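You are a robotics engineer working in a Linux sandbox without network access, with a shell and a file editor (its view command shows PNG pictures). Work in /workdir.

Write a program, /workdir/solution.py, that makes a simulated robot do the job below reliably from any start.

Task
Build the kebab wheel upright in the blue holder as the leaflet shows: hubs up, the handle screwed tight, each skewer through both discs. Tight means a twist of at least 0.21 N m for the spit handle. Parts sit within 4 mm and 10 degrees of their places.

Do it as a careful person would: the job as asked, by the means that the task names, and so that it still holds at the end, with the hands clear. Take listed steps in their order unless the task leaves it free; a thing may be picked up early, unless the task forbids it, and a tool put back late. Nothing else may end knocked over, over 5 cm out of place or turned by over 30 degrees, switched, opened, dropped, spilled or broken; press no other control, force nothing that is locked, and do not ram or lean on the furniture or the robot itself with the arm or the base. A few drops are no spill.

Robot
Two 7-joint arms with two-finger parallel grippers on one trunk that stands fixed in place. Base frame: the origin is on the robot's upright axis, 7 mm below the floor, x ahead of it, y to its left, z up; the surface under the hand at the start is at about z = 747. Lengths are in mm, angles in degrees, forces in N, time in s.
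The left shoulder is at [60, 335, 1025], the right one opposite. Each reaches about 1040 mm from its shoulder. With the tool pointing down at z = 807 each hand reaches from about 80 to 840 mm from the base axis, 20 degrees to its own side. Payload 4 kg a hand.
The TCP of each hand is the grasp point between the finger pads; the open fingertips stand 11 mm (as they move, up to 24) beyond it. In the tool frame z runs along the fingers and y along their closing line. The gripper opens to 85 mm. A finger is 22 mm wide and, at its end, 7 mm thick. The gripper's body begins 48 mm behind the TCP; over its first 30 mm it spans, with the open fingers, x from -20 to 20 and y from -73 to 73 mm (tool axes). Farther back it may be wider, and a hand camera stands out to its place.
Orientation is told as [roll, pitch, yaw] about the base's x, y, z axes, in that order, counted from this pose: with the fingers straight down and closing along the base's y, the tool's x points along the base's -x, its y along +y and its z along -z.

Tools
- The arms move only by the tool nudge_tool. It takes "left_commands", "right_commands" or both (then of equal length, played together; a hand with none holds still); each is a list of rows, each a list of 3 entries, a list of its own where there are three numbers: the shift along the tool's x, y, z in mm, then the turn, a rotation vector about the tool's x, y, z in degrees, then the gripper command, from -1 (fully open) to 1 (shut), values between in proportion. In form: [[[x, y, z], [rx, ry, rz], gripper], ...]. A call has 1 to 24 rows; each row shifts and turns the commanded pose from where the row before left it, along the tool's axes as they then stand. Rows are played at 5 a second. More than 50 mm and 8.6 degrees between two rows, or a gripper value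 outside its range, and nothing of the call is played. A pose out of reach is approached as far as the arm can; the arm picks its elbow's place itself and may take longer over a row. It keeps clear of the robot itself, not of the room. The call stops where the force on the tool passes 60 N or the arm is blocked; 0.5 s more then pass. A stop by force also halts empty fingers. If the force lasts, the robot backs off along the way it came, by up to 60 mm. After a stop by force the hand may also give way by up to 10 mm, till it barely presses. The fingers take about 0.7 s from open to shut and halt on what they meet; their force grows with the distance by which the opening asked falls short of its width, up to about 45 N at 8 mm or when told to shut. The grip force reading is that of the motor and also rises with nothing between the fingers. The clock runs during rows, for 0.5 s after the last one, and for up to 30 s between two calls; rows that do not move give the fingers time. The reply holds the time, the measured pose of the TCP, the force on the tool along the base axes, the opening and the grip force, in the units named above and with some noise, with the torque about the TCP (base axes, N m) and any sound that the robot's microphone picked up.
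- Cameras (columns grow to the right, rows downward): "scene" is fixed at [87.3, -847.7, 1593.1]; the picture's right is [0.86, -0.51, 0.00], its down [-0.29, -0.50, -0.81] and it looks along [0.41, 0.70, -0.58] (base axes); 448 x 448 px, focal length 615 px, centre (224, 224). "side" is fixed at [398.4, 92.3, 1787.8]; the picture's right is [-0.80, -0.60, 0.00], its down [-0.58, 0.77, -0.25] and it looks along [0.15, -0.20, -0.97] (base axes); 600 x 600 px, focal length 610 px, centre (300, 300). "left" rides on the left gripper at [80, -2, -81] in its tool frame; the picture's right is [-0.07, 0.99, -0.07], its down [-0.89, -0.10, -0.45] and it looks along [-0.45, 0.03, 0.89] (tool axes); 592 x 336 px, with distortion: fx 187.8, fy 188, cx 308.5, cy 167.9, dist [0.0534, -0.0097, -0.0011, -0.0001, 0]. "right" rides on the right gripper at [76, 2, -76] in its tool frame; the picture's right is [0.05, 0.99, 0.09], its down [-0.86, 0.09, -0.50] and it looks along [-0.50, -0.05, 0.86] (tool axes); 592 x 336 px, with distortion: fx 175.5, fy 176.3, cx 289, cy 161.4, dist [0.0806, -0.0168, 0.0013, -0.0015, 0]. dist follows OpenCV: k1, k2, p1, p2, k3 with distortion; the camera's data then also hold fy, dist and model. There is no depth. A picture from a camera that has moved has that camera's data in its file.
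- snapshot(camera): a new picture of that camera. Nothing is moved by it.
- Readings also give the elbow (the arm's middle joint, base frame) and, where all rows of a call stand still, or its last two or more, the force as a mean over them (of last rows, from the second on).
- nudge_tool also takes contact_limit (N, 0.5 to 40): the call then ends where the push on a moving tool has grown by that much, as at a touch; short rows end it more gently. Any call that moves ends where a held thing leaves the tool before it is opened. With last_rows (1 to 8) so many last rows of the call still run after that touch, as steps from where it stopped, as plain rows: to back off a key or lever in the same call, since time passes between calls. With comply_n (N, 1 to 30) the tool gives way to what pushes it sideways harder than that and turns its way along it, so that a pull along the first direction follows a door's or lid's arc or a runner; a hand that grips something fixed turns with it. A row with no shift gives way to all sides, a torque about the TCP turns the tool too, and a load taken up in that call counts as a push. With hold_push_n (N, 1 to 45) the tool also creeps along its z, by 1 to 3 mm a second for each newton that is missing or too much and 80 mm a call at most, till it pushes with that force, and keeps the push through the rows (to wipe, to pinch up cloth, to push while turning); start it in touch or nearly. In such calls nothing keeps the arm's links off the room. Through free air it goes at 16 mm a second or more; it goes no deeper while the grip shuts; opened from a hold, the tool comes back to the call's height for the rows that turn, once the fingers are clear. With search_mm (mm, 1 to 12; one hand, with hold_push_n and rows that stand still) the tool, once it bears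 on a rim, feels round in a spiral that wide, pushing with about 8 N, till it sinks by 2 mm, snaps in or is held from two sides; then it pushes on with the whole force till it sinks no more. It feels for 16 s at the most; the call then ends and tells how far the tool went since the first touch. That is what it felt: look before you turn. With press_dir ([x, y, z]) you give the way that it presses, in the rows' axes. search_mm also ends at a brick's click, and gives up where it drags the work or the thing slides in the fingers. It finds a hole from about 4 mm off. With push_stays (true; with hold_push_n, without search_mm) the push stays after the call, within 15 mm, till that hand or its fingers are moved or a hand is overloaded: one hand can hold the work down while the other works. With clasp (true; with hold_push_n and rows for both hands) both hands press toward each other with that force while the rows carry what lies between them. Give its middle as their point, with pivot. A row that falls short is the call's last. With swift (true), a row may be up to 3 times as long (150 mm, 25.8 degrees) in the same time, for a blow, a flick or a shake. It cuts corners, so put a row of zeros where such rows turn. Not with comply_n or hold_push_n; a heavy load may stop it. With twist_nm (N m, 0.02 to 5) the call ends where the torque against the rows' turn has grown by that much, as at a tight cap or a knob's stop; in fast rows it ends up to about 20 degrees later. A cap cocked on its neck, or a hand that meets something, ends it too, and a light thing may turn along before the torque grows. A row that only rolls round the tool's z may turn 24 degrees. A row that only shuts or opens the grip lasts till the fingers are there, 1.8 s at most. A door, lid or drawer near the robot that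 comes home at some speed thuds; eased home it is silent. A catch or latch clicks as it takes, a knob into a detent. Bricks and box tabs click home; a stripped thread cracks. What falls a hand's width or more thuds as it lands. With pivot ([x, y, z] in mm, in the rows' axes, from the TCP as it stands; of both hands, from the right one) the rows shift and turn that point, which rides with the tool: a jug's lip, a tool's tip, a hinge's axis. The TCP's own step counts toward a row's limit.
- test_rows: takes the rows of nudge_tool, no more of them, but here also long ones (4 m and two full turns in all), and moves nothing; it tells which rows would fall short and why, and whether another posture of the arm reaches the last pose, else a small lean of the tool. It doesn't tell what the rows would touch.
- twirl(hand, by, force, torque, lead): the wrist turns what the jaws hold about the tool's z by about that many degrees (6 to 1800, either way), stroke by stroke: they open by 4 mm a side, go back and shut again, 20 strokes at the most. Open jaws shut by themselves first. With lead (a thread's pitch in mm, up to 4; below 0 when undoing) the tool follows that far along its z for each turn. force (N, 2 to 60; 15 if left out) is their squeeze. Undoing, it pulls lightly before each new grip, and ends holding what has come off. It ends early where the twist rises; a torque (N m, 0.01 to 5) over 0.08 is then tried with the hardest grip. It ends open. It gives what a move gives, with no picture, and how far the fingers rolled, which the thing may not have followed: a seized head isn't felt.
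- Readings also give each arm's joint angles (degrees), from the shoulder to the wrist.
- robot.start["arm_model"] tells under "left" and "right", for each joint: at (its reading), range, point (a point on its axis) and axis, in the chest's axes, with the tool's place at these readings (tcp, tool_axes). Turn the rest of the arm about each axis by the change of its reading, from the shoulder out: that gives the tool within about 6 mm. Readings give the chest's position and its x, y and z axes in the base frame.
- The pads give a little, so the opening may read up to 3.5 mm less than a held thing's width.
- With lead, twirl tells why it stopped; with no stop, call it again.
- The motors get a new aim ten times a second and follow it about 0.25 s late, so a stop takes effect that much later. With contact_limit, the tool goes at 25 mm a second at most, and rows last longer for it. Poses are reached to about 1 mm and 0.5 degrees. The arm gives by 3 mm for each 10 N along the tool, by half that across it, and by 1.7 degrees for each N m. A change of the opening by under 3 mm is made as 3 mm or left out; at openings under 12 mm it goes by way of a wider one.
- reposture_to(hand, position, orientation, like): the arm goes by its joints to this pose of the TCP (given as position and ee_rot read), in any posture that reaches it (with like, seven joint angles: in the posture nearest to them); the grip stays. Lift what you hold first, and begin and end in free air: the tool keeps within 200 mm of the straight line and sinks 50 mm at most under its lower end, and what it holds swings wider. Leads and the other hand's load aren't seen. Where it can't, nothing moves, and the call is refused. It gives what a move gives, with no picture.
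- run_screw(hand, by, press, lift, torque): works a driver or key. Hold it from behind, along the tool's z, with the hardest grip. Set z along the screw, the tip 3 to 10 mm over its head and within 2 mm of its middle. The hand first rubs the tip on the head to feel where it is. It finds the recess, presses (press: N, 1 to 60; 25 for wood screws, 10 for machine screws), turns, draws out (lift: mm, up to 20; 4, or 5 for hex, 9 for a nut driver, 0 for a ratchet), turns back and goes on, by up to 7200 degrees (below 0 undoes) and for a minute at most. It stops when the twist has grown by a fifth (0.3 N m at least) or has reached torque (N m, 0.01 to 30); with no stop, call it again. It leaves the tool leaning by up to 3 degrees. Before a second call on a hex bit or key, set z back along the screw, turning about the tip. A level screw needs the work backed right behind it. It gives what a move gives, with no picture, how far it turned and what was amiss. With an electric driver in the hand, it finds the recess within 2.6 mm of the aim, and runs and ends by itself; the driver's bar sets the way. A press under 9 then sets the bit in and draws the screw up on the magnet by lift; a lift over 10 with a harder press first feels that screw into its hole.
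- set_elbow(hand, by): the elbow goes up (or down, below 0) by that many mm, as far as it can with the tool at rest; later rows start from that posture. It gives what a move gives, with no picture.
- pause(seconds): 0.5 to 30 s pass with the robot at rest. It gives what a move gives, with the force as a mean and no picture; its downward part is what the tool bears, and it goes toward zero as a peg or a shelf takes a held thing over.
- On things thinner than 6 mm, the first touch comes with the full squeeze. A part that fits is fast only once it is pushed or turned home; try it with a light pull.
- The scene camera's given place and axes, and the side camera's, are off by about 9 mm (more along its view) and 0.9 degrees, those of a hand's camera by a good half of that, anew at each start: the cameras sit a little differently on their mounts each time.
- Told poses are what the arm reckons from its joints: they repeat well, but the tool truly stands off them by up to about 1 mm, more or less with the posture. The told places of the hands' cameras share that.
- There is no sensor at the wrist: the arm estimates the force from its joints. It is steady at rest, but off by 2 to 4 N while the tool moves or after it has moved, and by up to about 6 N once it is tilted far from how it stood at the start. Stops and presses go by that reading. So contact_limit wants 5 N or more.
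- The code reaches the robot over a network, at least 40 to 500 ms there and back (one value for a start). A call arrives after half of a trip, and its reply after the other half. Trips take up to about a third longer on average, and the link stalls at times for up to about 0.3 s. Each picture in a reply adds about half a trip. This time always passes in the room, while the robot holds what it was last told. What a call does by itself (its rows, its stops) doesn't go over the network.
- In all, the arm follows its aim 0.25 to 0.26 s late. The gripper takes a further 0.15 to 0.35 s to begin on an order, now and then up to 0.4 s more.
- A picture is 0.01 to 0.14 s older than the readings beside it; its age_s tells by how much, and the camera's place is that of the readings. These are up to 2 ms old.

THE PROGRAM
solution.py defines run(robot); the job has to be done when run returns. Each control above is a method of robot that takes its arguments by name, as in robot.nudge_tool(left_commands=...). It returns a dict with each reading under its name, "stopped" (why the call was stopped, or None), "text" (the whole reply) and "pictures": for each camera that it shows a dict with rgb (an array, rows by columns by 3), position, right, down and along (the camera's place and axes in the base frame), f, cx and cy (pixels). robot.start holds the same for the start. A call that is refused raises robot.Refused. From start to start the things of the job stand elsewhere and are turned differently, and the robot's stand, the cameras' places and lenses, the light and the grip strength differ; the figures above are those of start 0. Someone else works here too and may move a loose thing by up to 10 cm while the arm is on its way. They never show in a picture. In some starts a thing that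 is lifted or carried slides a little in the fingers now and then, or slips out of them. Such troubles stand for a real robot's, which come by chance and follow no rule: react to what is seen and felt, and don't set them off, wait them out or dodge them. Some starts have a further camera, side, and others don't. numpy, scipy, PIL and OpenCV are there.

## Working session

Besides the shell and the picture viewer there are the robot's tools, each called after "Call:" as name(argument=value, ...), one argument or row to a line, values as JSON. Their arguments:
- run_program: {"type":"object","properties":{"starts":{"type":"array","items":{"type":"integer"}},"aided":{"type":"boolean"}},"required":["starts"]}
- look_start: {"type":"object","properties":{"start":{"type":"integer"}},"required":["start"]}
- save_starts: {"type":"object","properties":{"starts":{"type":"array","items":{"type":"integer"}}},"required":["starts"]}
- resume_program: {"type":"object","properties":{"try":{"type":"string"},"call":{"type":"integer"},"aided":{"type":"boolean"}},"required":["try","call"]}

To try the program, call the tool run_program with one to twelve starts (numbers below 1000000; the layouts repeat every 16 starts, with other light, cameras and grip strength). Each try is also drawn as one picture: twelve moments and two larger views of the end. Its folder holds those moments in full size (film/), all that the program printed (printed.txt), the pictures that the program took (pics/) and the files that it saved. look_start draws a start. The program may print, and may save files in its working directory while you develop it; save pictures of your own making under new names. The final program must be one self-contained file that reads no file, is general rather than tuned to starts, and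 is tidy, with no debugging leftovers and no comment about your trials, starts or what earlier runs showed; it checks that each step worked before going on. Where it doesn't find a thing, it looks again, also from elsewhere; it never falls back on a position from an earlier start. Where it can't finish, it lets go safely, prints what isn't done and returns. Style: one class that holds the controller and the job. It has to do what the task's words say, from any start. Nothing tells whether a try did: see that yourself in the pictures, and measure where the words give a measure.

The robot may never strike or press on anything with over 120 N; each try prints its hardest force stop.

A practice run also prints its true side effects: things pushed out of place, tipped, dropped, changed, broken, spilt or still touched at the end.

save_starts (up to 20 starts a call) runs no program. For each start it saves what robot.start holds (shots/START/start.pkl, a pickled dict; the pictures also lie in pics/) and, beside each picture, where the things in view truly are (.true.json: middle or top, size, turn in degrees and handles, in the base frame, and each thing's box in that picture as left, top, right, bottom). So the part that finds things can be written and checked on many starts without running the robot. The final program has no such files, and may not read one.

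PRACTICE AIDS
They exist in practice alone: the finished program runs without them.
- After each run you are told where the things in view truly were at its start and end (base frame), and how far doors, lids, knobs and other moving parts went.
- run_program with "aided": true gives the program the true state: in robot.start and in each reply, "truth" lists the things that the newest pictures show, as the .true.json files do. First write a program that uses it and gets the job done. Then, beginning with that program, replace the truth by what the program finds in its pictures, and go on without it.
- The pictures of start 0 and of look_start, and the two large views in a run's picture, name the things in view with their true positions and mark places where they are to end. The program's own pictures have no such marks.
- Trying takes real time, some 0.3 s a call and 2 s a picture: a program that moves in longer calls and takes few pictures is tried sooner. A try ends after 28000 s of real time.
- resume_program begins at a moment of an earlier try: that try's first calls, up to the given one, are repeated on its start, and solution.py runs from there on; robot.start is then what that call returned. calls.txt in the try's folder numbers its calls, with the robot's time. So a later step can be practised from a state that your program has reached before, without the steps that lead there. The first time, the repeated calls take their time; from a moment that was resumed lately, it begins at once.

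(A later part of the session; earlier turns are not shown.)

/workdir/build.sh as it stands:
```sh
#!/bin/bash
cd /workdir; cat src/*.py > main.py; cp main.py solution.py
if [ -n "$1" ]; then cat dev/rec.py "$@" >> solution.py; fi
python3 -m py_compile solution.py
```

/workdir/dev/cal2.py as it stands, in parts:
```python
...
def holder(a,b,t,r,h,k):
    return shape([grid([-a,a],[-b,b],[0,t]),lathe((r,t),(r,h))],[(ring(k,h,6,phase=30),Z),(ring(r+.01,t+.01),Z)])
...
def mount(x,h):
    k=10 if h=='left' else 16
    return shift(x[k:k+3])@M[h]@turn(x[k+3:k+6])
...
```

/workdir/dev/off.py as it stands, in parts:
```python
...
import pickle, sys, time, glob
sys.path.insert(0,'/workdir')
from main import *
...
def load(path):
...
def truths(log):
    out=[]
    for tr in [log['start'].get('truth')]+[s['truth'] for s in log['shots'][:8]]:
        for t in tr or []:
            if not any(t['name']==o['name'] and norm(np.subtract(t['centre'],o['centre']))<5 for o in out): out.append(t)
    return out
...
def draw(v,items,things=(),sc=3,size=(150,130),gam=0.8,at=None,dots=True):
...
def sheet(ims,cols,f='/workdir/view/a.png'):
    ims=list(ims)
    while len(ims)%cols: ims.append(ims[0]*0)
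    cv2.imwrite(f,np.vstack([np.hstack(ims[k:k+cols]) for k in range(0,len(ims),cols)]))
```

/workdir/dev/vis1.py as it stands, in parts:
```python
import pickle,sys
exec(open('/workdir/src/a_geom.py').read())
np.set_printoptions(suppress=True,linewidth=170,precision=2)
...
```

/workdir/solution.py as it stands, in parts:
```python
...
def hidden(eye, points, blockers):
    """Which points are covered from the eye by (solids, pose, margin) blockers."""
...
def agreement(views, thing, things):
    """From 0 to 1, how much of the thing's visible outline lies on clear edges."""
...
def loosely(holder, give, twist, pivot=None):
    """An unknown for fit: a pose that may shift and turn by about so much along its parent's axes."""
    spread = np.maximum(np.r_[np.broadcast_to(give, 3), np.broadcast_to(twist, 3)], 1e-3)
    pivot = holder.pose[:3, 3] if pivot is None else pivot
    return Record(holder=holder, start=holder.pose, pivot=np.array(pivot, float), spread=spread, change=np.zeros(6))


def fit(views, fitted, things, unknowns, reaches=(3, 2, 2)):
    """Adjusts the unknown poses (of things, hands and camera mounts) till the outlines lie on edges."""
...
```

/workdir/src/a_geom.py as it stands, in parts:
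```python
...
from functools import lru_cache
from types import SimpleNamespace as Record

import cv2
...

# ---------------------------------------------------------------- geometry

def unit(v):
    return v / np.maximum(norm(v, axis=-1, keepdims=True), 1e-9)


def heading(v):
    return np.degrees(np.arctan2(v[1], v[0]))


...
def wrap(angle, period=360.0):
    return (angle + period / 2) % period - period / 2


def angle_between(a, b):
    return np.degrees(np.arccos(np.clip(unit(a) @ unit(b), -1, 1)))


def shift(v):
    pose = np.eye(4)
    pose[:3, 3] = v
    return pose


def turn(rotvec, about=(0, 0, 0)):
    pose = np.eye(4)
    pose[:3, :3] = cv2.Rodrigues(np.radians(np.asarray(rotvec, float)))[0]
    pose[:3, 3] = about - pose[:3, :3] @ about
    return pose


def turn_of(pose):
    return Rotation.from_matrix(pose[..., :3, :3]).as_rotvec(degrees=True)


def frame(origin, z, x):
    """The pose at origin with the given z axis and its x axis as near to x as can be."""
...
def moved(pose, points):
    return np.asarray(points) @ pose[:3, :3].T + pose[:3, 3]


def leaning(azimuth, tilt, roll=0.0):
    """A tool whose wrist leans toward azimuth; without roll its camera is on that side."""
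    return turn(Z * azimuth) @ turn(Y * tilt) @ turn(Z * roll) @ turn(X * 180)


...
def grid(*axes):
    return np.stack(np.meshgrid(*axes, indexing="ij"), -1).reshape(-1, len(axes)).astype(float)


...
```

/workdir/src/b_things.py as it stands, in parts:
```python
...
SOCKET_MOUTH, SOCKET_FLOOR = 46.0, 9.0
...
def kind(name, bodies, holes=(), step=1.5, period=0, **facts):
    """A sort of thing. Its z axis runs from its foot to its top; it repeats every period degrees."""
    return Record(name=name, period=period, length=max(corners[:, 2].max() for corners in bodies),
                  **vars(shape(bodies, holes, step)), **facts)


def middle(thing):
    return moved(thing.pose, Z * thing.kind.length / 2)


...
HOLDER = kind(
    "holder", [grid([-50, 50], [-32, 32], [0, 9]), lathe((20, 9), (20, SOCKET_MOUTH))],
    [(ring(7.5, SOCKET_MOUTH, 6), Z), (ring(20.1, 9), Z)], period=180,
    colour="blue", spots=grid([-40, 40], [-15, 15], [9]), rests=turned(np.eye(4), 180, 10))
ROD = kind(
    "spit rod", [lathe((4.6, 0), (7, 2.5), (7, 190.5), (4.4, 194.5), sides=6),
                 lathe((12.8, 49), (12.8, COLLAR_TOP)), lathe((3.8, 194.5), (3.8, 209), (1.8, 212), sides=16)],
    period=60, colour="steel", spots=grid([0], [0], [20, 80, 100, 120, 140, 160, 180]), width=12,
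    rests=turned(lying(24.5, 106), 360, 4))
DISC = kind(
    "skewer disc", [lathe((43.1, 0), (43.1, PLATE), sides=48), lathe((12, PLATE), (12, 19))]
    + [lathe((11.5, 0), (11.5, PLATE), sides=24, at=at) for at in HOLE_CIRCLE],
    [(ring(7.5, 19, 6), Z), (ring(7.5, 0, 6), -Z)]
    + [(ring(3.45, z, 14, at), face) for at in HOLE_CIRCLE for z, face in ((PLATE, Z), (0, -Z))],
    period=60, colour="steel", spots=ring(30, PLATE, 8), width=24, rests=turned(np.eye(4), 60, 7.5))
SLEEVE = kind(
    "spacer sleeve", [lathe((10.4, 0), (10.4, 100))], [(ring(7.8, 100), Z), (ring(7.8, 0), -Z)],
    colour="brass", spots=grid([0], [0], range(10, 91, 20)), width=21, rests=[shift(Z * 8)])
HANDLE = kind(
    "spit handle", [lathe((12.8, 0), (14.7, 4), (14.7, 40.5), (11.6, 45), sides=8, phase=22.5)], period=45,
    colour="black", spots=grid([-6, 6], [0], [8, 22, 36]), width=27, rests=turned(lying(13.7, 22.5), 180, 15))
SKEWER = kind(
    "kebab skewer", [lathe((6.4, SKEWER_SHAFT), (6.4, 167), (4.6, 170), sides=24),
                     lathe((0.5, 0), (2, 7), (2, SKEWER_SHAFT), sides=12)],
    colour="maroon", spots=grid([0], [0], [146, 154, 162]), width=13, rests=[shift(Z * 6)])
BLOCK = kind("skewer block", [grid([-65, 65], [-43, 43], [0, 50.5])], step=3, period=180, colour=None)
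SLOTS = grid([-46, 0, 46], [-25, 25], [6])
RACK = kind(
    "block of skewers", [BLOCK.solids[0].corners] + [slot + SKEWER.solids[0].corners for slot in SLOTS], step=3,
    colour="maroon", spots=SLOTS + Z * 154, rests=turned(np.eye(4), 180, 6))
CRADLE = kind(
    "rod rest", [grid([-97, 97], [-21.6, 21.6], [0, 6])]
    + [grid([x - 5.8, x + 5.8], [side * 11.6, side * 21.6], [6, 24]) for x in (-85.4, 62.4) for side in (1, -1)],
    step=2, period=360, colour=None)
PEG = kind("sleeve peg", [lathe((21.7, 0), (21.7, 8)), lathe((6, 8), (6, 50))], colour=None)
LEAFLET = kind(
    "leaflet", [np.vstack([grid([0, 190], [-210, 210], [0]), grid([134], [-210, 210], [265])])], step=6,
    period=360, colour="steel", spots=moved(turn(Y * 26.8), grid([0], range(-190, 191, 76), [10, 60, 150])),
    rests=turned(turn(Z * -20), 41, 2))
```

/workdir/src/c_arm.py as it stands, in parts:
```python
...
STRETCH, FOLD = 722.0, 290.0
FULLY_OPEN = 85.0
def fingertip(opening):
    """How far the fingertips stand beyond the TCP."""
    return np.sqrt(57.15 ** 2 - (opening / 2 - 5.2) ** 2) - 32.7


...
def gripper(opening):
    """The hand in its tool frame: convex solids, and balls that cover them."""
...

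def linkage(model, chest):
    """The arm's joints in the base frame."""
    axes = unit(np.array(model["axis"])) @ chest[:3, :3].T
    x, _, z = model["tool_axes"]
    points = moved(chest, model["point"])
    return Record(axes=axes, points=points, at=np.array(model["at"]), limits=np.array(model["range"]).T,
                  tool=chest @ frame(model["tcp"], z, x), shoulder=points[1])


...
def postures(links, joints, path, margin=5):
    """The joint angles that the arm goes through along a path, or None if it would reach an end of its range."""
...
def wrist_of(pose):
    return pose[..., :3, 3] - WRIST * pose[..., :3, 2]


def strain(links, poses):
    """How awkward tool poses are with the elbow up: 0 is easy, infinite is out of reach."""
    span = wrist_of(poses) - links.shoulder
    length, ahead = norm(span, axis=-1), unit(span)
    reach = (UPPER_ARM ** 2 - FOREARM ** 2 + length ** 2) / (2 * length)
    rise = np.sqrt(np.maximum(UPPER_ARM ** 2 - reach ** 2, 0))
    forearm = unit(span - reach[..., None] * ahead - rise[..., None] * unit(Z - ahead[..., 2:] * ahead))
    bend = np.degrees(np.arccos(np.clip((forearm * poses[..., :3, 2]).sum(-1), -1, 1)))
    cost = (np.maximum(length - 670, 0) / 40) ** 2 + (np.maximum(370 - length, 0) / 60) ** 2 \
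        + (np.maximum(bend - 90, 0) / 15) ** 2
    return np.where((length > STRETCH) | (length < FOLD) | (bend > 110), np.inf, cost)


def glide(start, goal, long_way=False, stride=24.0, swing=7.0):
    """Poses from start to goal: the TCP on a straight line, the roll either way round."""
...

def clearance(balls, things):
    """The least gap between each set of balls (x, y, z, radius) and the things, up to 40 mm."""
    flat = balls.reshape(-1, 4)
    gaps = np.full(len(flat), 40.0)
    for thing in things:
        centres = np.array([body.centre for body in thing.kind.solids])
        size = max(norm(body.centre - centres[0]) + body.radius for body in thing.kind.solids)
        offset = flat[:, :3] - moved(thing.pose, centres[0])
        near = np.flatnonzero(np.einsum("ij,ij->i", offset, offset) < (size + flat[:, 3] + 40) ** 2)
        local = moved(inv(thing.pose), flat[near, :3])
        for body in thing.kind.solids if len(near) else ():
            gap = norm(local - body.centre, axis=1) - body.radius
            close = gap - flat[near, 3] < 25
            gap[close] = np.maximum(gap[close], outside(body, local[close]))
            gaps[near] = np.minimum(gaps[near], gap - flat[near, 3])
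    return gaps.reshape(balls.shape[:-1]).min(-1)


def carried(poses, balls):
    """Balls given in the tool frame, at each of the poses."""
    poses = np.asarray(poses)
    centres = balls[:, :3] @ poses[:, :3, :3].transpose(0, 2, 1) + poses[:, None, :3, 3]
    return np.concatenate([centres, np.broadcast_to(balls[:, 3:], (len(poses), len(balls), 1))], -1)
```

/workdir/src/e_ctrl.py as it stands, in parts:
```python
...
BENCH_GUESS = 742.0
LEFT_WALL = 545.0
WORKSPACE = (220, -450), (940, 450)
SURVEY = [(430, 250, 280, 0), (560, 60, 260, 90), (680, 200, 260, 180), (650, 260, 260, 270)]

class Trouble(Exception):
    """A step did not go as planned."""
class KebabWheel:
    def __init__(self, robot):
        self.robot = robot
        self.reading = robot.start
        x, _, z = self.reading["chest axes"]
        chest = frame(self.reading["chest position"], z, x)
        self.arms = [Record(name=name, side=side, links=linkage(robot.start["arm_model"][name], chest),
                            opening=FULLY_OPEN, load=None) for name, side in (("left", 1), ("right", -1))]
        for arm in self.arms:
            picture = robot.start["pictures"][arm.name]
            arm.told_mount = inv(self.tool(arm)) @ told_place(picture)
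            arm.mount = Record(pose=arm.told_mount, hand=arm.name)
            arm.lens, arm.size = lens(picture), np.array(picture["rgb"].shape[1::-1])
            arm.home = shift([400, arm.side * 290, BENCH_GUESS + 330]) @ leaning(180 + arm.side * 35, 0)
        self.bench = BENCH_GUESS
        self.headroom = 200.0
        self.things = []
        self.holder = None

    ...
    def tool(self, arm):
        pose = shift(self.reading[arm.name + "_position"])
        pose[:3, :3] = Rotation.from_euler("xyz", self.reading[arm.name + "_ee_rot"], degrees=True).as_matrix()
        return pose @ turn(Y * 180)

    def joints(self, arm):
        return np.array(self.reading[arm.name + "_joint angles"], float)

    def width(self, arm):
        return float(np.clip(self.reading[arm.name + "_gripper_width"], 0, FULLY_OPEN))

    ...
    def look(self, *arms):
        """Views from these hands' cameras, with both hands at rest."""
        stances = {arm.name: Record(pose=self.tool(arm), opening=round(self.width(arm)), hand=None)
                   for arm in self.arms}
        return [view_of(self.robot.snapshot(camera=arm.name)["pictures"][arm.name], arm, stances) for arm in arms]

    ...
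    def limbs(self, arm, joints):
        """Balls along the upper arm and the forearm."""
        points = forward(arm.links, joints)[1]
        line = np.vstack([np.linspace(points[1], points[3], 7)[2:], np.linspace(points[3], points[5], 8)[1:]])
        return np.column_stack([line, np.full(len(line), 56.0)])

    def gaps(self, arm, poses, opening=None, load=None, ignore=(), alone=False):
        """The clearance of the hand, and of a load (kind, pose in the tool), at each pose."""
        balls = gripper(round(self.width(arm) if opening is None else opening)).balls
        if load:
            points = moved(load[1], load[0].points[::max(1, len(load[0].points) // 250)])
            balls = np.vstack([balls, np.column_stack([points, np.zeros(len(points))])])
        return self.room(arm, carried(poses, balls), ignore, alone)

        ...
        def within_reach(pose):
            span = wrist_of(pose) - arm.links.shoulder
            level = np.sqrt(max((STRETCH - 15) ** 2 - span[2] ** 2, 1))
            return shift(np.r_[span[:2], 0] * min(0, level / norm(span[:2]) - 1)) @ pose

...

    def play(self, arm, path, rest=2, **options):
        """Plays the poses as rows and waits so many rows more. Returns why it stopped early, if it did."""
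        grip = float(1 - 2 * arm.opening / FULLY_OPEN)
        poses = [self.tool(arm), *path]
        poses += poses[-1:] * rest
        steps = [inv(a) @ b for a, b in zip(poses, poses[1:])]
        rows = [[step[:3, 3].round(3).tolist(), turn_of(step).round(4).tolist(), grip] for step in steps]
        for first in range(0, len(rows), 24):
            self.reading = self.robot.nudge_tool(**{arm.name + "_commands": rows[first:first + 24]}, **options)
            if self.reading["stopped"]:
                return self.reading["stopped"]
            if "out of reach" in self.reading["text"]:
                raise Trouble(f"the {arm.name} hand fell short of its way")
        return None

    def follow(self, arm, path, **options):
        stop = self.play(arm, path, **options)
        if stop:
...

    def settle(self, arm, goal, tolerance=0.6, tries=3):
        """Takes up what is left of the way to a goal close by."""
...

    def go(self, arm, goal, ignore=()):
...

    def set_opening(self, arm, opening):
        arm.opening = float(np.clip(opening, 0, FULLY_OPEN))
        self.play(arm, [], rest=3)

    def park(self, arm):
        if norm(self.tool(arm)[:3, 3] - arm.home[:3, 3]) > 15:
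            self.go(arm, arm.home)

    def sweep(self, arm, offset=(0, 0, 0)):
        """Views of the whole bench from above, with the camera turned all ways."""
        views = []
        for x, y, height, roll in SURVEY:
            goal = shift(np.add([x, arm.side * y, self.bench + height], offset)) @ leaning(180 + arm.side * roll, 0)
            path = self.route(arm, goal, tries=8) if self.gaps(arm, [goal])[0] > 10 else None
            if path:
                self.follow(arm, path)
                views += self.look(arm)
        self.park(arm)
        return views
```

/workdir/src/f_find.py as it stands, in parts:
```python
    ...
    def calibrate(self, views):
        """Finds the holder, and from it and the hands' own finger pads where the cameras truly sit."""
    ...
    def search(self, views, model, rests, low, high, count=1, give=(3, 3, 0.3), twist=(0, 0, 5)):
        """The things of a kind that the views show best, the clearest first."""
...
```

```bash
cd /workdir && python3 - <<'E'
s=open('src/e_ctrl.py').read()
a=s.index('    def gaps(');b=s.index('    def play(')
s=s[:a]+'''    def balls(self, arm, opening=None):
        """Balls that cover the hand, in its tool frame: empty at that opening, or else as it is, with its load."""
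        balls = gripper(round(self.width(arm) if opening is None else opening)).balls
        if opening is None and arm.load:
            points = moved(arm.load.pose, arm.load.kind.points[::len(arm.load.kind.points) // 250 + 1])
            balls = np.vstack([balls, np.column_stack([points, np.zeros(len(points))])])
        return balls

    def room(self, arm, balls, ignore=(), alone=False, extra=()):
        """For sets of balls, the gap to the things and, unless alone, the other arm, and the gap to the bench."""
        things = [thing for thing in self.things if not thing.hand and thing not in ignore]
        gaps = np.minimum(clearance(balls, [*things, *extra]), (LEFT_WALL - balls[..., 1] - balls[..., 3]).min(-1))
        if not alone:
            other = self.other(arm)
            hand = [Record(kind=gripper(round(self.width(other))), pose=self.tool(other))]
            if other.load and other.load not in ignore:
                hand.append(Record(kind=other.load.kind, pose=self.tool(other) @ other.load.pose))
            gaps = np.minimum(gaps, clearance(balls, hand) - 14)
            bulk = balls[:, balls[0, :, 3] > 3.5]
            for limb in self.limbs(other, self.joints(other)):
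                gaps = np.minimum(gaps, (norm(bulk[..., :3] - limb[:3], axis=-1) - bulk[..., 3]).min(-1) - limb[3] - 14)
        return gaps, (balls[..., 2] - balls[..., 3]).min(-1) - self.bench

    def costs(self, arm, chains, opening=None, need=1.0, **scene):
        """How awkward and how tight each chain of tool poses is; infinite where it can't be done."""
        costs = strain(arm.links, chains).max(1)
        able = np.flatnonzero(np.isfinite(costs))
        for batch in np.array_split(able, len(able) // 50 + 1) if len(able) else ():
            balls = carried(chains[batch].reshape(-1, 4, 4), self.balls(arm, opening))
            gaps, lows = np.reshape(self.room(arm, balls, **scene), (2, len(batch), -1)).min(2)
            costs[batch] += np.where(np.minimum(gaps, lows) < need, np.inf, 20 / np.clip(gaps, 1, 25))
        return costs

    def passable(self, arm, path, then):
        """Whether the arm can follow the path and keep its distance, less so close to the ends."""
        poses = [self.tool(arm), *path]
        poses = np.array([poses[0], *through(poses, stride=13, swing=4)])
        steps = np.arange(len(poses))
        for gaps, want, rate in zip(self.room(arm, carried(poses, self.balls(arm))), (14, self.headroom), (0.7, 4)):
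            if (gaps < np.minimum(want, np.minimum(gaps[0] + rate * steps, gaps[-1] + rate * steps[::-1])) - 2).any():
                return False
        joints = postures(arm.links, self.joints(arm), path + then)
        return bool(joints) and np.min(self.room(arm, np.array([self.limbs(arm, q) for q in joints[::-2]]))) > 0

    def windings(self, arm, chain):
        """The ways round, short or long, by which the wrist gets to a chain of poses and along it."""
        return [long_way for long_way in (False, True) if postures(
            arm.links, self.joints(arm), [within_reach(arm.links, pose) for pose in glide(
                self.tool(arm), chain[0], long_way, 50, 12)] + [chain[0]] + through(chain, stride=40), margin=7)]

    def route(self, arm, chain, tries=30):
        """A free path to the start of a chain of poses: straight, else over or round what is in the way."""
        def raised(pose, height):
            return within_reach(arm.links, shift(Z * max(0, height - pose[2, 3])) @ pose)

        start, goal, chance = self.tool(arm), chain[0], np.random.default_rng(0)
        low = min(start[2, 3], goal[2, 3])
        for attempt, long_way in itertools.product(range(tries), self.windings(arm, chain)):
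            height = low + 50 * attempt if attempt < 8 else chance.uniform(low, low + 350)
            first, last = (raised(start, height), raised(goal, height)) if attempt else (start, goal)
            between = glide(first, last, long_way, 29, 8)
            if attempt >= 8:
                between = glide(first, last, long_way, stride=min(15, norm(last[:3, 3] - first[:3, 3]) / 14 + 1))
                bulge = chance.normal(0, 70, 3)
                between = [shift(bulge * np.sin(np.pi * (i + 1) / len(between))) @ pose for i, pose in enumerate(between)]
            stops = [start, first, *(within_reach(arm.links, pose) for pose in between[:-1]), last, goal]
            path = through(stops, stride=30, swing=8.4) or [goal]
            if self.passable(arm, path, through(chain)):
                return path
        return None

'''+s[b:]
a=s.index('    def go(');b=s.index('    def set_opening(')
s=s[:a]+'''    def go(self, arm, chains, costs=(0,), most=25):
        """Goes to the start of the cheapest chain of poses that has a free way, and returns its index."""
        for index in np.argsort(costs)[:most]:
            path = np.isfinite(costs[index]) and self.route(arm, chains[index])
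            if path:
                self.follow(arm, path)
                return index
        raise Trouble(f"the {arm.name} hand has no free way")

'''+s[b:]
s=s.replace("self.go(arm, arm.home)","self.go(arm, [[arm.home]])")
s=s.replace("path = self.route(arm, goal, tries=8) if self.gaps(arm, [goal])[0] > 10 else None","path = np.isfinite(self.costs(arm, np.array([[goal]]), need=10)[0]) and self.route(arm, [goal], 8)")
s=s.replace("self.play(arm, [], rest=3)","self.play(arm, [], rest=2)")
open('src/e_ctrl.py','w').write(s)
s=open('src/c_arm.py').read()
s=s.replace('''def clearance(''','''def through(stops, **pace):
    return [pose for a, b in zip(stops, stops[1:]) if not np.allclose(a, b) for pose in glide(a, b, **pace)]


def clearance(''')
s=s.replace('''def strain(''','''def within_reach(links, pose):
    """The pose, drawn in toward the shoulder as far as need be."""
    span = wrist_of(pose) - links.shoulder
    level = np.sqrt(max((STRETCH - 15) ** 2 - span[2] ** 2, 1))
    return shift(np.r_[span[:2], 0] * min(0, level / norm(span[:2]) - 1)) @ pose


def strain(''')
open('src/c_arm.py','w').write(s)
s=open('src/a_geom.py').read()
s=s.replace("from types import SimpleNamespace as Record\n","")
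s=s.replace('''

# ---------------------------------------------------------------- geometry
''','''

class Record:
    """A bundle of named values."""

    def __init__(self, **values):
        vars(self).update(values)


# ---------------------------------------------------------------- geometry
''')
open('src/a_geom.py','w').write(s)
s=open('src/f_find.py').read()
s+='''
    def find(self, views, model, count=1):
        found = [thing for thing in self.search(views, model, model.rests, *WORKSPACE, count) if thing.clearness > 0.27]
        if len(found) < count:
            raise Trouble(f"the {model.name} is not to be seen")
        self.things += found[:count]
        return found[:count]

    def take_stock(self, views):
        """Finds all the things of the job in the views."""
        pads, unknowns = self.calibrate(views)
        self.find(views, LEAFLET)
        rack, = self.find(views, RACK)
        rack.kind = BLOCK
        self.skewers = [Record(kind=SKEWER, pose=rack.pose @ shift(slot), hand=None) for slot in SLOTS]
        self.things += self.skewers
        self.discs = self.find(views, DISC, 2)
        self.sleeve, = self.find(views, SLEEVE)
        unknowns += [loosely(thing, 3, [0, 0, 3]) for thing in self.discs] + [loosely(self.sleeve, 3, 0)]
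        fit(views, [self.holder, *pads, *self.discs, self.sleeve], self.things, unknowns)
        self.bench = np.mean([thing.pose[2, 3] for thing in (self.holder, *self.discs)])
        self.rod, = self.find(views, ROD)
        self.handle, = self.find(views, HANDLE)
        for model, part in (PEG, self.sleeve), (CRADLE, self.rod):
            pose = shift([*middle(part)[:2], self.bench]) @ turn(Z * heading(part.pose[:, 2]))
            self.things.append(Record(kind=model, pose=pose, hand=None))
        for thing in self.things:
            thing.views = views
        for skewer in self.skewers:
            self.measure(skewer, [])

    def survey(self):
        views = []
        for arm in self.arms:
            self.park(arm)
        for offset in (0, 0, 0), (-60, 50, 30), (-30, -70, 15):
            for arm in self.arms:
                views += self.sweep(arm, offset)
            try:
                self.take_stock(views)
            except Trouble as trouble:
                self.things, missing = [], trouble
            else:
                self.headroom = 85.0
                return
        raise missing

    def measure(self, part, views):
        """Refines where a part rests, and returns how clearly the new views show it there."""
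        upright = part.pose[2, 2] > 0.9
        twist = [0, 0, 4] if part.kind.period or not upright else [1.5, 1.5, 0]
        part.views = part.views[-9:] + views
        fit(part.views, [part], self.things, [loosely(part, [2, 2, 1], twist, middle(part))])
        return agreement(views, part, self.things)

    def watch(self, arm, spots, elevation, across=None, extra=()):
        """Brings the hand's camera to where it has a good view of the spots, best across a given direction."""
        centre, eye = np.mean(spots, 0), arm.mount.pose
        choices = grid(range(0, 360, 15), [-90, -70, -45, -20, 0, 15, 30, 45, 60], [165, 205, 250, 310])
        poses = np.array([shift(centre) @ leaning(azimuth, tilt) @ shift(-moved(eye, [0, -0.1 * distance, distance]))
                          for azimuth, tilt, distance in choices])
        eyes = (poses @ eye)[:, :3, 3]
        rays = unit(eyes - centre)
        costs = self.costs(arm, poses[:, None], need=15, extra=extra) + choices[:, 2] / 40 \\
            + ((np.degrees(np.arcsin(rays[:, 2])) - elevation) / 15) ** 2
        if across is not None:
            costs += 10 * (unit(rays[:, :2]) @ unit(across[:2])) ** 2
        other = self.other(arm)
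        blockers = [(thing.kind.solids, thing.pose, 3) for thing in self.things
                    if not thing.hand and norm(middle(thing)[:2] - centre[:2]) > 12] \\
            + [(gripper(round(self.width(other))).solids, self.tool(other), 0)]
        for index in np.flatnonzero(np.isfinite(costs)):
            costs[index] += 12 * hidden(eyes[index], np.array(spots), blockers).mean()
        self.go(arm, poses[:, None], costs, 60)
'''
open('src/f_find.py','w').write(s)
s=open('src/c_arm.py').read()
s=s.replace('''def linkage(''','''def hold(model, height, tilt, depth, aside=0.0, roll=0):
    """A grasp as the tool's pose in the part's frame: the part's axis crosses the pads depth behind their tips."""
    return shift(Z * height) @ leaning(0, tilt) @ shift([-aside, 0, depth - fingertip(model.width)]) @ turn(Z * roll)


HOLDS = {
    ROD: [(abs(tilt - 65) / 10, hold(ROD, height, tilt, 4.5)) for height, tilt in ((92, 55), (95, 65), (112, 75))],
    DISC: [(abs(tilt - 35) / 10, hold(DISC, 13, tilt, 5, 3)) for tilt in (20, 30, 40)]
    + [(3, hold(DISC, 13.5, 58, 5, 3, 180))],
    SLEEVE: [(abs(tilt - 45) / 20, hold(SLEEVE, 80, tilt, 11)) for tilt in (30, 45, 60)],
    HANDLE: [(abs(tilt - 45) / 20, hold(HANDLE, 28, tilt, 6)) for tilt in (45, 60, 75, 90)],
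    SKEWER: [(abs(tilt - 35) / 20, hold(SKEWER, 160, tilt, 8)) for tilt in (15, 25, 35, 45, 55, 65)]}


def spun(pose, model):
    """The poses in which a part of this kind is the same as in the given one."""
    return np.array([pose @ turn(Z * spin) for spin in np.arange(0, 360, model.period or 15)])


def linkage(''')
open('src/c_arm.py','w').write(s)
E
cat > src/g_hand.py <<'E'

    # ------------------------------------------------------------ picking up

    @staticmethod
    def reach_for(grasp, lift):
        return [grasp @ shift(-Z * 55), grasp @ shift(-Z * 25), grasp, shift(Z * lift) @ grasp]

    @staticmethod
    def lower_to(seated, travel):
        return [shift(Z * (travel + HOVER)) @ seated, shift(Z * travel / 2) @ seated, seated, seated @ shift(-Z * 45)]

    def choose_grasp(self, part, seat, travel, lift):
        """Brings the hand that suits best in front of the part. Returns it and its grasp in the part's frame."""
        model, options = part.kind, []
        spins = spun(np.eye(4), SLEEVE if model is DISC else model)
        for arm, (dislike, grasp) in itertools.product(self.arms, HOLDS[model]):
            places = np.array([self.lower_to(pose @ grasp, travel) for pose in seat @ spins])
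            costs = self.costs(arm, places, model.width + LET_GO, ignore=[part], alone=True)
            placing = next((costs[i] for i in np.argsort(costs)[:8]
                            if np.isfinite(costs[i]) and self.windings(arm, places[i])), None)
            if placing is not None:
                picks = np.array([self.reach_for(pose, lift) for pose in part.pose @ spins @ grasp])
                costs = self.costs(arm, picks, model.width + model.slack, ignore=[part], alone=True)
                options += zip(costs + placing + dislike, itertools.repeat(arm), spins @ grasp, picks)
        for cost, arm, grasp, chain in sorted(options, key=lambda option: option[0])[:40]:
            path = np.isfinite(cost) and self.route(arm, chain)
            if path:
                self.follow(arm, path)
                return arm, grasp
        raise Trouble(f"no hand can take the {model.name}")

    def pick(self, part, seat, travel):
        model = part.kind
        lift = 65 if part.pose[2, 2] > 0.9 and model.length > 90 else 35
        for arm in self.arms:
            arm.opening = model.width + model.slack
            self.park(arm)
        arm, grasp = self.choose_grasp(part, seat, travel, lift)
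        if self.measure(part, self.look(arm)) < 0.25:
            raise Trouble(f"the {model.name} is no longer where it was")
        start, _, grasping, lifted = self.reach_for(part.pose @ grasp, lift)
        self.follow(arm, through([self.tool(arm), start, grasping @ shift(-Z * 30)], stride=10), rest=0)
        self.play(arm, glide(self.tool(arm), grasping, stride=5), contact_limit=10)
        if norm(self.tool(arm)[:3, 3] - grasping[:3, 3]) > 4:
            raise Trouble(f"the hand met something at the {model.name}")
        self.set_opening(arm, 0)
        if not -4 < self.width(arm) - model.width < 3:
            raise Trouble(f"the fingers missed the {model.name}")
        part.pose, part.hand, arm.load = inv(self.tool(arm)) @ part.pose, arm.name, part
        part.pinch = moved(inv(grasp), Z * moved(grasp, Z * (fingertip(model.width) - 7))[2])
        part.pose = shift(-Y * moved(part.pose @ grasp, part.pinch)[1]) @ part.pose
        self.follow(arm, glide(self.tool(arm), lifted, stride=8))
        return arm

    # ------------------------------------------------------------ putting in place

    def let_go(self, arm):
        part = arm.load
        part.pose, part.hand, part.views, arm.load = self.tool(arm) @ part.pose, None, [], None
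        self.set_opening(arm, part.kind.width + LET_GO)
        self.follow(arm, glide(self.tool(arm), self.tool(arm) @ shift(-Z * 45), stride=9))

    def freedom(self, thing):
        """How far a thing of the assembly may be from where it is thought to be."""
        if thing is self.holder:
            return loosely(thing, 0.7, 0)
        if thing is self.rod:
            return loosely(thing, [0.7, 0.7, 1], [1, 1, 1], moved(thing.pose, Z * 20))
        return loosely(thing, [2, 2, 1], [1, 1, 5 * bool(thing.kind.period)], middle(thing))

    def sight(self, arm, targets):
        """Measures the held part, if any, and the targets with both cameras."""
        part, other = arm.load, self.other(arm)
        views = self.look(arm, other)
        unknowns = [loosely(views[0].stances[other.name], 0.5, 0.03)] + [self.freedom(thing) for thing in targets]
        if part:
            unknowns.append(loosely(part, [3, 0.4, 3], [2, 4, 2], part.pinch))
        fit(views, [unknown.holder for unknown in unknowns[1:]], self.things, unknowns, (4, 3, 2, 2))
        return views

    def aim(self, arm, targets, entry):
        """Lines the held part up with entry(), a pose that follows the targets, just short of it."""
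        for _ in range(4):
            self.sight(arm, targets)
            part = self.tool(arm) @ arm.load.pose
            goal = matching(entry(), part, arm.load.kind)
            error = inv(goal) @ part
            if norm(error[:2, 3]) < 1.5 and norm(turn_of(error)) < 2:
                break
            self.settle(arm, goal @ shift(Z * 10) @ inv(arm.load.pose))
        self.settle(arm, goal @ shift(Z * 3) @ inv(arm.load.pose))
        return goal

    def lower(self, arm, stops, limit=9):
        """Moves the held part through the poses till it touches. Returns how far it stays above the last."""
        path = through([self.tool(arm), *(stop @ inv(arm.load.pose) for stop in stops)], stride=8)
        self.play(arm, path, contact_limit=limit)
        return (self.tool(arm) @ arm.load.pose)[2, 3] - stops[-1][2, 3]

    def bring(self, part, seat, travel):
        """Picks the part up and holds it over its seat, with the other hand's camera looking on from the side."""
        arm = self.pick(part, seat, travel)
        chains = np.array([self.lower_to(pose @ inv(part.pose), travel) for pose in spun(seat, part.kind)])
        chain = chains[self.go(arm, chains, self.costs(arm, chains, part.kind.width + LET_GO))]
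        self.watch(self.other(arm), moved(seat, grid([0], [0], [travel - 10, travel + 3, travel + HOVER + 10])), 25,
                   across=moved(chain[0], arm.mount.pose[:3, 3]) - seat[:3, 3],
                   extra=[Record(kind=gripper(FULLY_OPEN), pose=pose) for pose in chain])
        return arm

    def place_on_axis(self, height):
        return self.holder.pose @ shift(Z * (SOCKET_FLOOR + height))

    def seat_rod(self):
        travel = SOCKET_MOUTH - SOCKET_FLOOR
        arm = self.bring(self.rod, self.place_on_axis(0), travel)
        entry = self.aim(arm, [self.holder], lambda: self.place_on_axis(travel))
        left = self.lower(arm, [entry @ shift(-Z * (travel + 12))])
        if left > 17:
            raise Trouble("the rod doesn't go in")
        self.let_go(arm)
        self.sight(arm, [self.holder, self.rod])

    def thread(self, part, height):
        travel = ROD.length - height
        arm = self.bring(part, self.place_on_axis(height), travel)
        entry = self.aim(arm, [self.rod], lambda: self.rod.pose @ shift(Z * ROD.length))
        seat = matching(self.rod.pose @ shift(Z * (height - 5)), entry, part.kind)
        if self.lower(arm, [seat]) > 10:
            raise Trouble(f"the {part.kind.name} doesn't go on")
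        self.let_go(arm)
        self.sight(arm, [self.rod, part])
E
python3 - <<'E'
s=open('/workdir/src/c_arm.py').read()
s=s.replace('''def linkage(''','''def matching(pose, other, model):
    """Of the poses in which a part of this kind is the same as in the given one, the nearest to the other."""
    spin = heading((inv(pose) @ other)[:, 0])
    return pose @ turn(Z * (spin - wrap(spin, model.period) if model.period else spin))


def linkage(''')
open('/workdir/src/c_arm.py','w').write(s)
s=open('/workdir/src/b_things.py').read()
for w,k in ((12,9),(24,14),(21,16),(27,11),(13,12)): s=s.replace(f"width={w},",f"width={w}, slack={k},")
open('/workdir/src/b_things.py','w').write(s)
s=open('/workdir/src/e_ctrl.py').read()
s=s.replace("LEFT_WALL = 545.0\n","LEFT_WALL = 545.0\nHOVER, LET_GO = 18.0, 9\n")
s=s.replace('''        if norm(self.tool(arm)[:3, 3] - arm.home[:3, 3]) > 15:
            self.go(arm, [[arm.home]])
''','''        if norm(self.tool(arm)[:3, 3] - arm.home[:3, 3]) > 15:
            self.go(arm, [[arm.home]])
''')
open('/workdir/src/e_ctrl.py','w').write(s)
s=open('/workdir/src/g_hand.py').read()
s=s.replace('''            arm.opening = model.width + model.slack
            self.park(arm)
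''','''            self.park(arm)
''').replace('''            path = np.isfinite(cost) and self.route(arm, chain)
            if path:
''','''            arm.opening = model.width + model.slack
            path = np.isfinite(cost) and self.route(arm, chain)
            if path:
                self.set_opening(arm, arm.opening)
''').replace('''        self.watch(self.other(arm), moved''','''        if self.width(self.other(arm)) < 80:
            self.set_opening(self.other(arm), FULLY_OPEN)
        self.watch(self.other(arm), moved''').replace('''                return arm, grasp
''','''                return arm, grasp
            arm.opening = self.width(arm)
''')
open('/workdir/src/g_hand.py','w').write(s)
s=open('/workdir/src/e_ctrl.py').read()
s=s.replace('''        balls = gripper(round(self.width(arm) if opening is None else opening)).balls
''','''        balls = gripper(round(opening or arm.opening or self.width(arm))).balls
''')
open('/workdir/src/e_ctrl.py','w').write(s)
E
cat > dev/rec.py <<'E'


# ======== DEV ONLY
import pickle, time, traceback, sys
np.set_printoptions(suppress=True, precision=2, linewidth=200)
class Rec:
    def __init__(s, robot):
        s.r = robot; s.start = robot.start; s.Refused = robot.Refused; s.n = 0; s.calls = []; s.lines = []; s.fits = []
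        s.truth = robot.start.get('truth') or []; s.t0 = time.time(); s.t = 0; s.depth = 0; s.prev = None
    def say(s, *a):
        s.lines.append(f'{s.n:4d} {s.t:5.0f} ' + ' ' * s.depth + ' '.join(str(round(float(x), 2) if isinstance(x, (float, np.floating)) else x) for x in a))
    def __getattr__(s, name):
        def call(**kw):
            r = getattr(s.r, name)(**kw); s.n += 1; s.t = r.get('t', s.t)
            if name == 'snapshot':
                new = r.get('truth') or []
                s.truth = new + [t for t in s.truth if t not in new] * (s.prev == 'snapshot')
            s.prev = name
            keep = {k: v for k, v in r.items() if k != 'truth' or name == 'snapshot'}
            keep['pictures'] = {c: {k: v for k, v in p.items() if k != 'rgb'} for c, p in r.get('pictures', {}).items()}
            s.calls.append((name, kw, keep))
            odd = [l[:260] for l in r['text'].split('\n') if l and not l.startswith(('t:', 'left_', 'right_', 'chest', 'left joints', 'right joints'))]
            if odd and name != 'snapshot': s.say('!', name, odd)
            return r
        return call
    def save(s, **extra):
        pickle.dump(dict(start=s.start, calls=s.calls, fits=s.fits, **extra), open('log.pkl', 'wb'))
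        open('diag.txt', 'w').write('\n'.join(s.lines) + '\n')
        print('real s', round(time.time() - s.t0), 'cpu', round(time.process_time()))
def true_of(rec, job, thing):
    pose = job.tool(job.arms[thing.hand == 'right']) @ thing.pose if thing.hand else thing.pose
    c = moved(pose, Z * thing.kind.length / 2)
    same = [t for t in rec.truth if t['name'] == thing.kind.name]
    return pose, c, min(same, key=lambda t: norm(c - t['centre'])) if same else None
def tell(rec, job, thing):
    pose, c, t = true_of(rec, job, thing)
    s = f'{thing.kind.name.split()[-1]}{"*" if thing.hand else ""} {(c - job.holder.pose[:3, 3]).round(1)} tilt {angle_between(pose[:3, 2], Z):.1f} yaw {wrap(heading(pose[:, 0]) - heading(job.holder.pose[:, 0]), thing.kind.period or 1):.1f}'
    if t: s += f' ERR {(c - t["centre"]).round(1)} ttilt {t["tilt"]} tyaw {wrap(t["yaw"] - heading(job.holder.pose[:, 0]), thing.kind.period or 1):.0f}'
    return s
def stance(job, arm):
    p = job.tool(arm); z = p[:3, 2]
    return f'{arm.name} {(p[:3, 3] - job.holder.pose[:3, 3]).round(0)} az {heading(-z):.0f} tilt {angle_between(-z, Z):.0f} cam {heading(p[:, 0]):.0f} w {job.width(arm)} F {job.reading[arm.name + "_ft_force"]}'
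def wrap_method(rec, job, name, after=None):
    if not hasattr(job, name): return
    f = getattr(job, name)
    def g(*a, **k):
        if not after: rec.say('>', name, *[x.kind.name for x in a if hasattr(x, 'kind')]); rec.depth += 1
        try: r = f(*a, **k)
        except Trouble as e: rec.say('TROUBLE in', name, e); raise
        finally: rec.depth -= not after
        if after: rec.say(name, *after(r, *a, **k))
        return r
    setattr(job, name, g)
def instrument(robot):
    rec = Rec(robot); job = KebabWheel(rec); look = job.look
    def look2(*arms):
        views = look(*arms)
        for i, v in enumerate(views): v.n = rec.n - len(views) + 1 + i
        return views
    job.look = look2
    for n in 'survey seat_rod thread pick bring screw_handle skewer recover inspect'.split(): wrap_method(rec, job, n)
    W = lambda n, f: wrap_method(rec, job, n, f)
    W('choose_grasp', lambda r, *a, **k: [stance(job, r[0]), job.joints(r[0]).round()])
    W('measure', lambda r, part, views: [r, tell(rec, job, part)])
    W('watch', lambda r, arm, *a, **k: [stance(job, arm)])
    W('set_opening', lambda r, arm, o: [stance(job, arm)])
    W('lower', lambda r, arm, *a, **k: [r, stance(job, arm)])
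    W('sight', lambda r, arm, targets, *a, **k: [f'\n                {agreement(r, t, job.things):.2f} ' + tell(rec, job, t) for t in [arm.load] * bool(arm.load) + list(targets)])
    return rec, job
E
cat > dev/h_stack.py <<'E'
def run(robot):
    rec, job = instrument(robot)
    try:
        job.survey()
        job.seat_rod()
        job.thread(job.discs[0], 58)
        job.thread(job.sleeve, 77)
        job.thread(job.discs[1], 177)
        print('all done')
    except Trouble as e: print('TROUBLE', e)
    except Exception: print(traceback.format_exc()[-600:])
    finally: rec.save()
E
./build.sh dev/h_stack.py
cat > dev/fake.py <<'E'
"""kinematic stand-in for the robot with perfect sight, to check planning code offline"""
import pickle, sys
sys.path.insert(0,'/workdir')
import solution
from solution import *
solution.fit=lambda *a,**k:None
solution.agreement=lambda *a,**k:0.6
class Fake:
    class Refused(Exception): pass
    def __init__(s,k):
        s.start=pickle.load(open(f'/workdir/shots/{k}/start.pkl','rb'));s.r=dict(s.start);s.rec,s.job=instrument(s);s.rows=0;j=s.job
        W=pickle.load(open('/workdir/dev/worlds.pkl','rb'))[k];K={m.name:m for m in (HOLDER,ROD,DISC,SLEEVE,HANDLE,SKEWER,BLOCK,CRADLE,PEG,LEAFLET)}
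        j.things=[Record(kind=K[n],pose=p,hand=None,views=[]) for n,p in W];of=lambda m:[t for t in j.things if t.kind is m]
        j.holder,=of(HOLDER);j.rod,=of(ROD);j.sleeve,=of(SLEEVE);j.handle,=of(HANDLE);j.discs=of(DISC);j.skewers=of(SKEWER);j.bench=j.holder.pose[2,3];j.headroom=85
    def snapshot(s,camera):
        arm=s.job.arms[camera=='right'];c=s.job.tool(arm)@arm.told_mount
        return dict(pictures={camera:dict(s.start['pictures'][camera],position=c[:3,3],right=c[:3,0],along=c[:3,2])},stopped=None,text='')
    def put(s,arm,pose,q):
        s.r=dict(s.r);s.r[arm.name+'_position']=pose[:3,3].tolist();s.r[arm.name+'_ee_rot']=Rotation.from_matrix((pose@turn(-Y*180))[:3,:3]).as_euler('xyz',degrees=True).tolist();s.r[arm.name+'_joint angles']=list(q)
    def nudge_tool(s,**kw):
        s.r=dict(s.r,stopped=None,text='')
        for arm in s.job.arms:
            rows=kw.get(arm.name+'_commands')
            if not rows: continue
            assert 1<=len(rows)<=24;s.job.reading=s.r;pose=s.job.tool(arm);q=s.job.joints(arm);s.r['t']+=0.8+0.2*len(rows)
            for d,r,g in rows:
                assert norm(d)<=50 and (norm(r)<=8.6 or norm(r[:2])+norm(d)==0 and norm(r)<=24) and -1<=g<=1,(d,r,g)
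                p=pose@shift(d)@turn(r);qq=postures(arm.links,q,[p],0);s.rows+=1
                if not qq: s.r['text']='out of reach';break
                pose,q=p,qq[0]
            s.put(arm,pose,q);w=(1-g)/2*85
            if g>0.9: w=(arm.load or min([t for t in s.job.things if hasattr(t.kind,'width') and not t.hand],key=lambda t:norm(moved(t.pose,t.kind.points)-moved(pose,Z*18),axis=1).min())).kind.width
            s.r[arm.name+'_gripper_width']=w
        return s.r
E
cat > dev/t4.py <<'E'
exec(open('/workdir/dev/off.py').read())
C=pickle.load(open('dev/cal5.pkl','rb'));W={}
for k in map(int,sys.argv[1].split(',')):
    log,job,views=load(f'005_start{k}');t=time.time();T=truths(log)
    job.take_stock(views);W[k]=[(t.kind.name,t.pose) for t in job.things]
    e=lambda t:min((middle(t)-x['centre'] for x in T if x['name']==t.kind.name),key=norm).round(1)
    print(k,round(job.bench-C[k]['bench'],1),round(job.holder.pose[2,3]-C[k]['bench'],1),*[e(t) for t in (*job.discs,job.sleeve,job.rod,job.handle)],abs(np.array([e(t) for t in job.skewers])).max(0),round(time.time()-t))
pickle.dump(W,open(sys.argv[2],'wb'))
E
python3 dev/t4.py 0,1,2,3,4,5 /tmp/w1.pkl & python3 dev/t4.py 6,7,8,9,10,11 /tmp/w2.pkl; wait; python3 -c "
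import pickle;pickle.dump({**pickle.load(open('/tmp/w1.pkl','rb')),**pickle.load(open('/tmp/w2.pkl','rb'))},open('dev/worlds.pkl','wb'))"
```

```text
0 0.2 0.2 [ 0.1  0.4 -0.3] [1.3 0.5 0. ] [ 0.5 -0.4 -0.2] [ 0.6 -0.4 -0.8] [ 0.5  0.3 -0.3] [0.6 0.6 0.7] 51
1 1.1 1.0 [-0.5 -0.1  1.7] [-0.4  0.2  1.2] [-0.5 -0.2  0.4] [-0.9 -0.5  0.6] [-0.3  1.2  0.4] [1.6 0.5 1. ] 55
2 3.7 3.7 [ 0.1 -0.7  4.2] [-0.5  0.5  2.6] [0.1 0.3 3.9] [-0.6  0.2  3.6] [ 1.3 -0.3  3.3] [1.1 0.9 2.8] 50
3 0.3 0.4 [-0.2  0.2  1. ] [ 0.3 -0.7 -0. ] [ 0.2 -0.5 -0.5] [ 0.2 -0.6  0.1] [ 0.3  0.1 -0.5] [0.8 0.6 0.6] 49
4 1.0 1.2 [ 0.4 -0.4  0.7] [ 0.9 -0.7  0.3] [ 0.8 -0.9  0.2] [ 0.8 -0.9  0.2] [ 0.7 -1.1  0.6] [0.6 0.6 1.3] 57
5 2.4 2.2 [-0.   0.2  2.7] [ 0.2 -0.9  3. ] [-0.3 -0.7  1.5] [-0.7  0.6  1.9] [-0.9  0.4  1.7] [0.6 0.8 1.7] 69
6 -0.2 -0.3 [-0.5 -0.9 -0.6] [-0.2  0.1 -0.3] [ 0.2  0.2 -0.3] [ 0.2 -0.8 -1.3] [-0.6 -1.1 -0.6] [1.1 1.2 0.3] 53
7 0.7 0.6 [-0.3  0.2  0.5] [-0.8 -0.1  0.3] [0.3 0.1 0.1] [-0.   0.2 -0.2] [-0.2 -0.2  0.2] [0.6 0.7 1.3] 52
8 0.9 0.8 [-0.3  0.2  1.4] [-0.  -0.1  1.1] [0.3 0.2 0.3] [0.  1.  0.2] [-0.3  0.1  0.3] [0.9 1.4 0.9] 51
9 -0.8 -0.4 [-0.3 -0.6 -0.9] [ 0.9 -0.5 -2. ] [ 0.2 -1.  -0.4] [ 0.5 -1.1 -1. ] [ 0.  -1.7 -0.6] [0.4 1.2 0.8] 50
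10 0.5 0.3 [ 0.2 -0.6  0.5] [ 0.1  0.1 -0.2] [-0.1 -1.1 -0.3] [-0.3 -0.7 -0.4] [0.1 0.2 0.3] [0.3 0.3 0.7] 60
11 -0.2 -0.1 [-0.   1.1  0.4] [ 0.3  2.  -0.3] [ 0.3  1.  -0.4] [0.4 0.2 0.3] [-0.6  1.2 -0.9] [1.1 0.7 0.6] 69
```

```bash
cd /workdir && python3 - <<'E'
exec(open('/workdir/dev/off.py').read())
C=pickle.load(open('dev/cal5.pkl','rb'));ims=[]
for k in (2,5):
    log,job,views=load(f'005_start{k}')
    pads,U=job.calibrate(views)
    print(job.bench-C[k]['bench'],[(a.mount.pose[:3,3]-m[:3,3],turn_of(a.mount.pose@inv(m))) for a,m in zip(job.arms,C[k]['mounts'])])
    for v,p in (views[1],pads[0]),(views[5],pads[1]):
        ims+=[draw(v,[p],sc=5,size=(80,80),at=moved(v.stances[v.hand].pose,[0,s*45,0])) for s in (-1,1)]
sheet(ims,4)
E
```

```text
4.210552156497101 [(array([ 3.72,  2.04, -3.15]), array([ 0.26, -0.59,  0.1 ])), (array([ 0.64, -0.34, -1.48]), array([-0.02, -0.29, -0.05]))]
2.9684749145234264 [(array([ 0.28,  0.5 , -0.94]), array([-0.12, -0.23,  0.42])), (array([ 0.66, -1.83, -1.9 ]), array([-0.1 , -0.17, -0.3 ]))]
```

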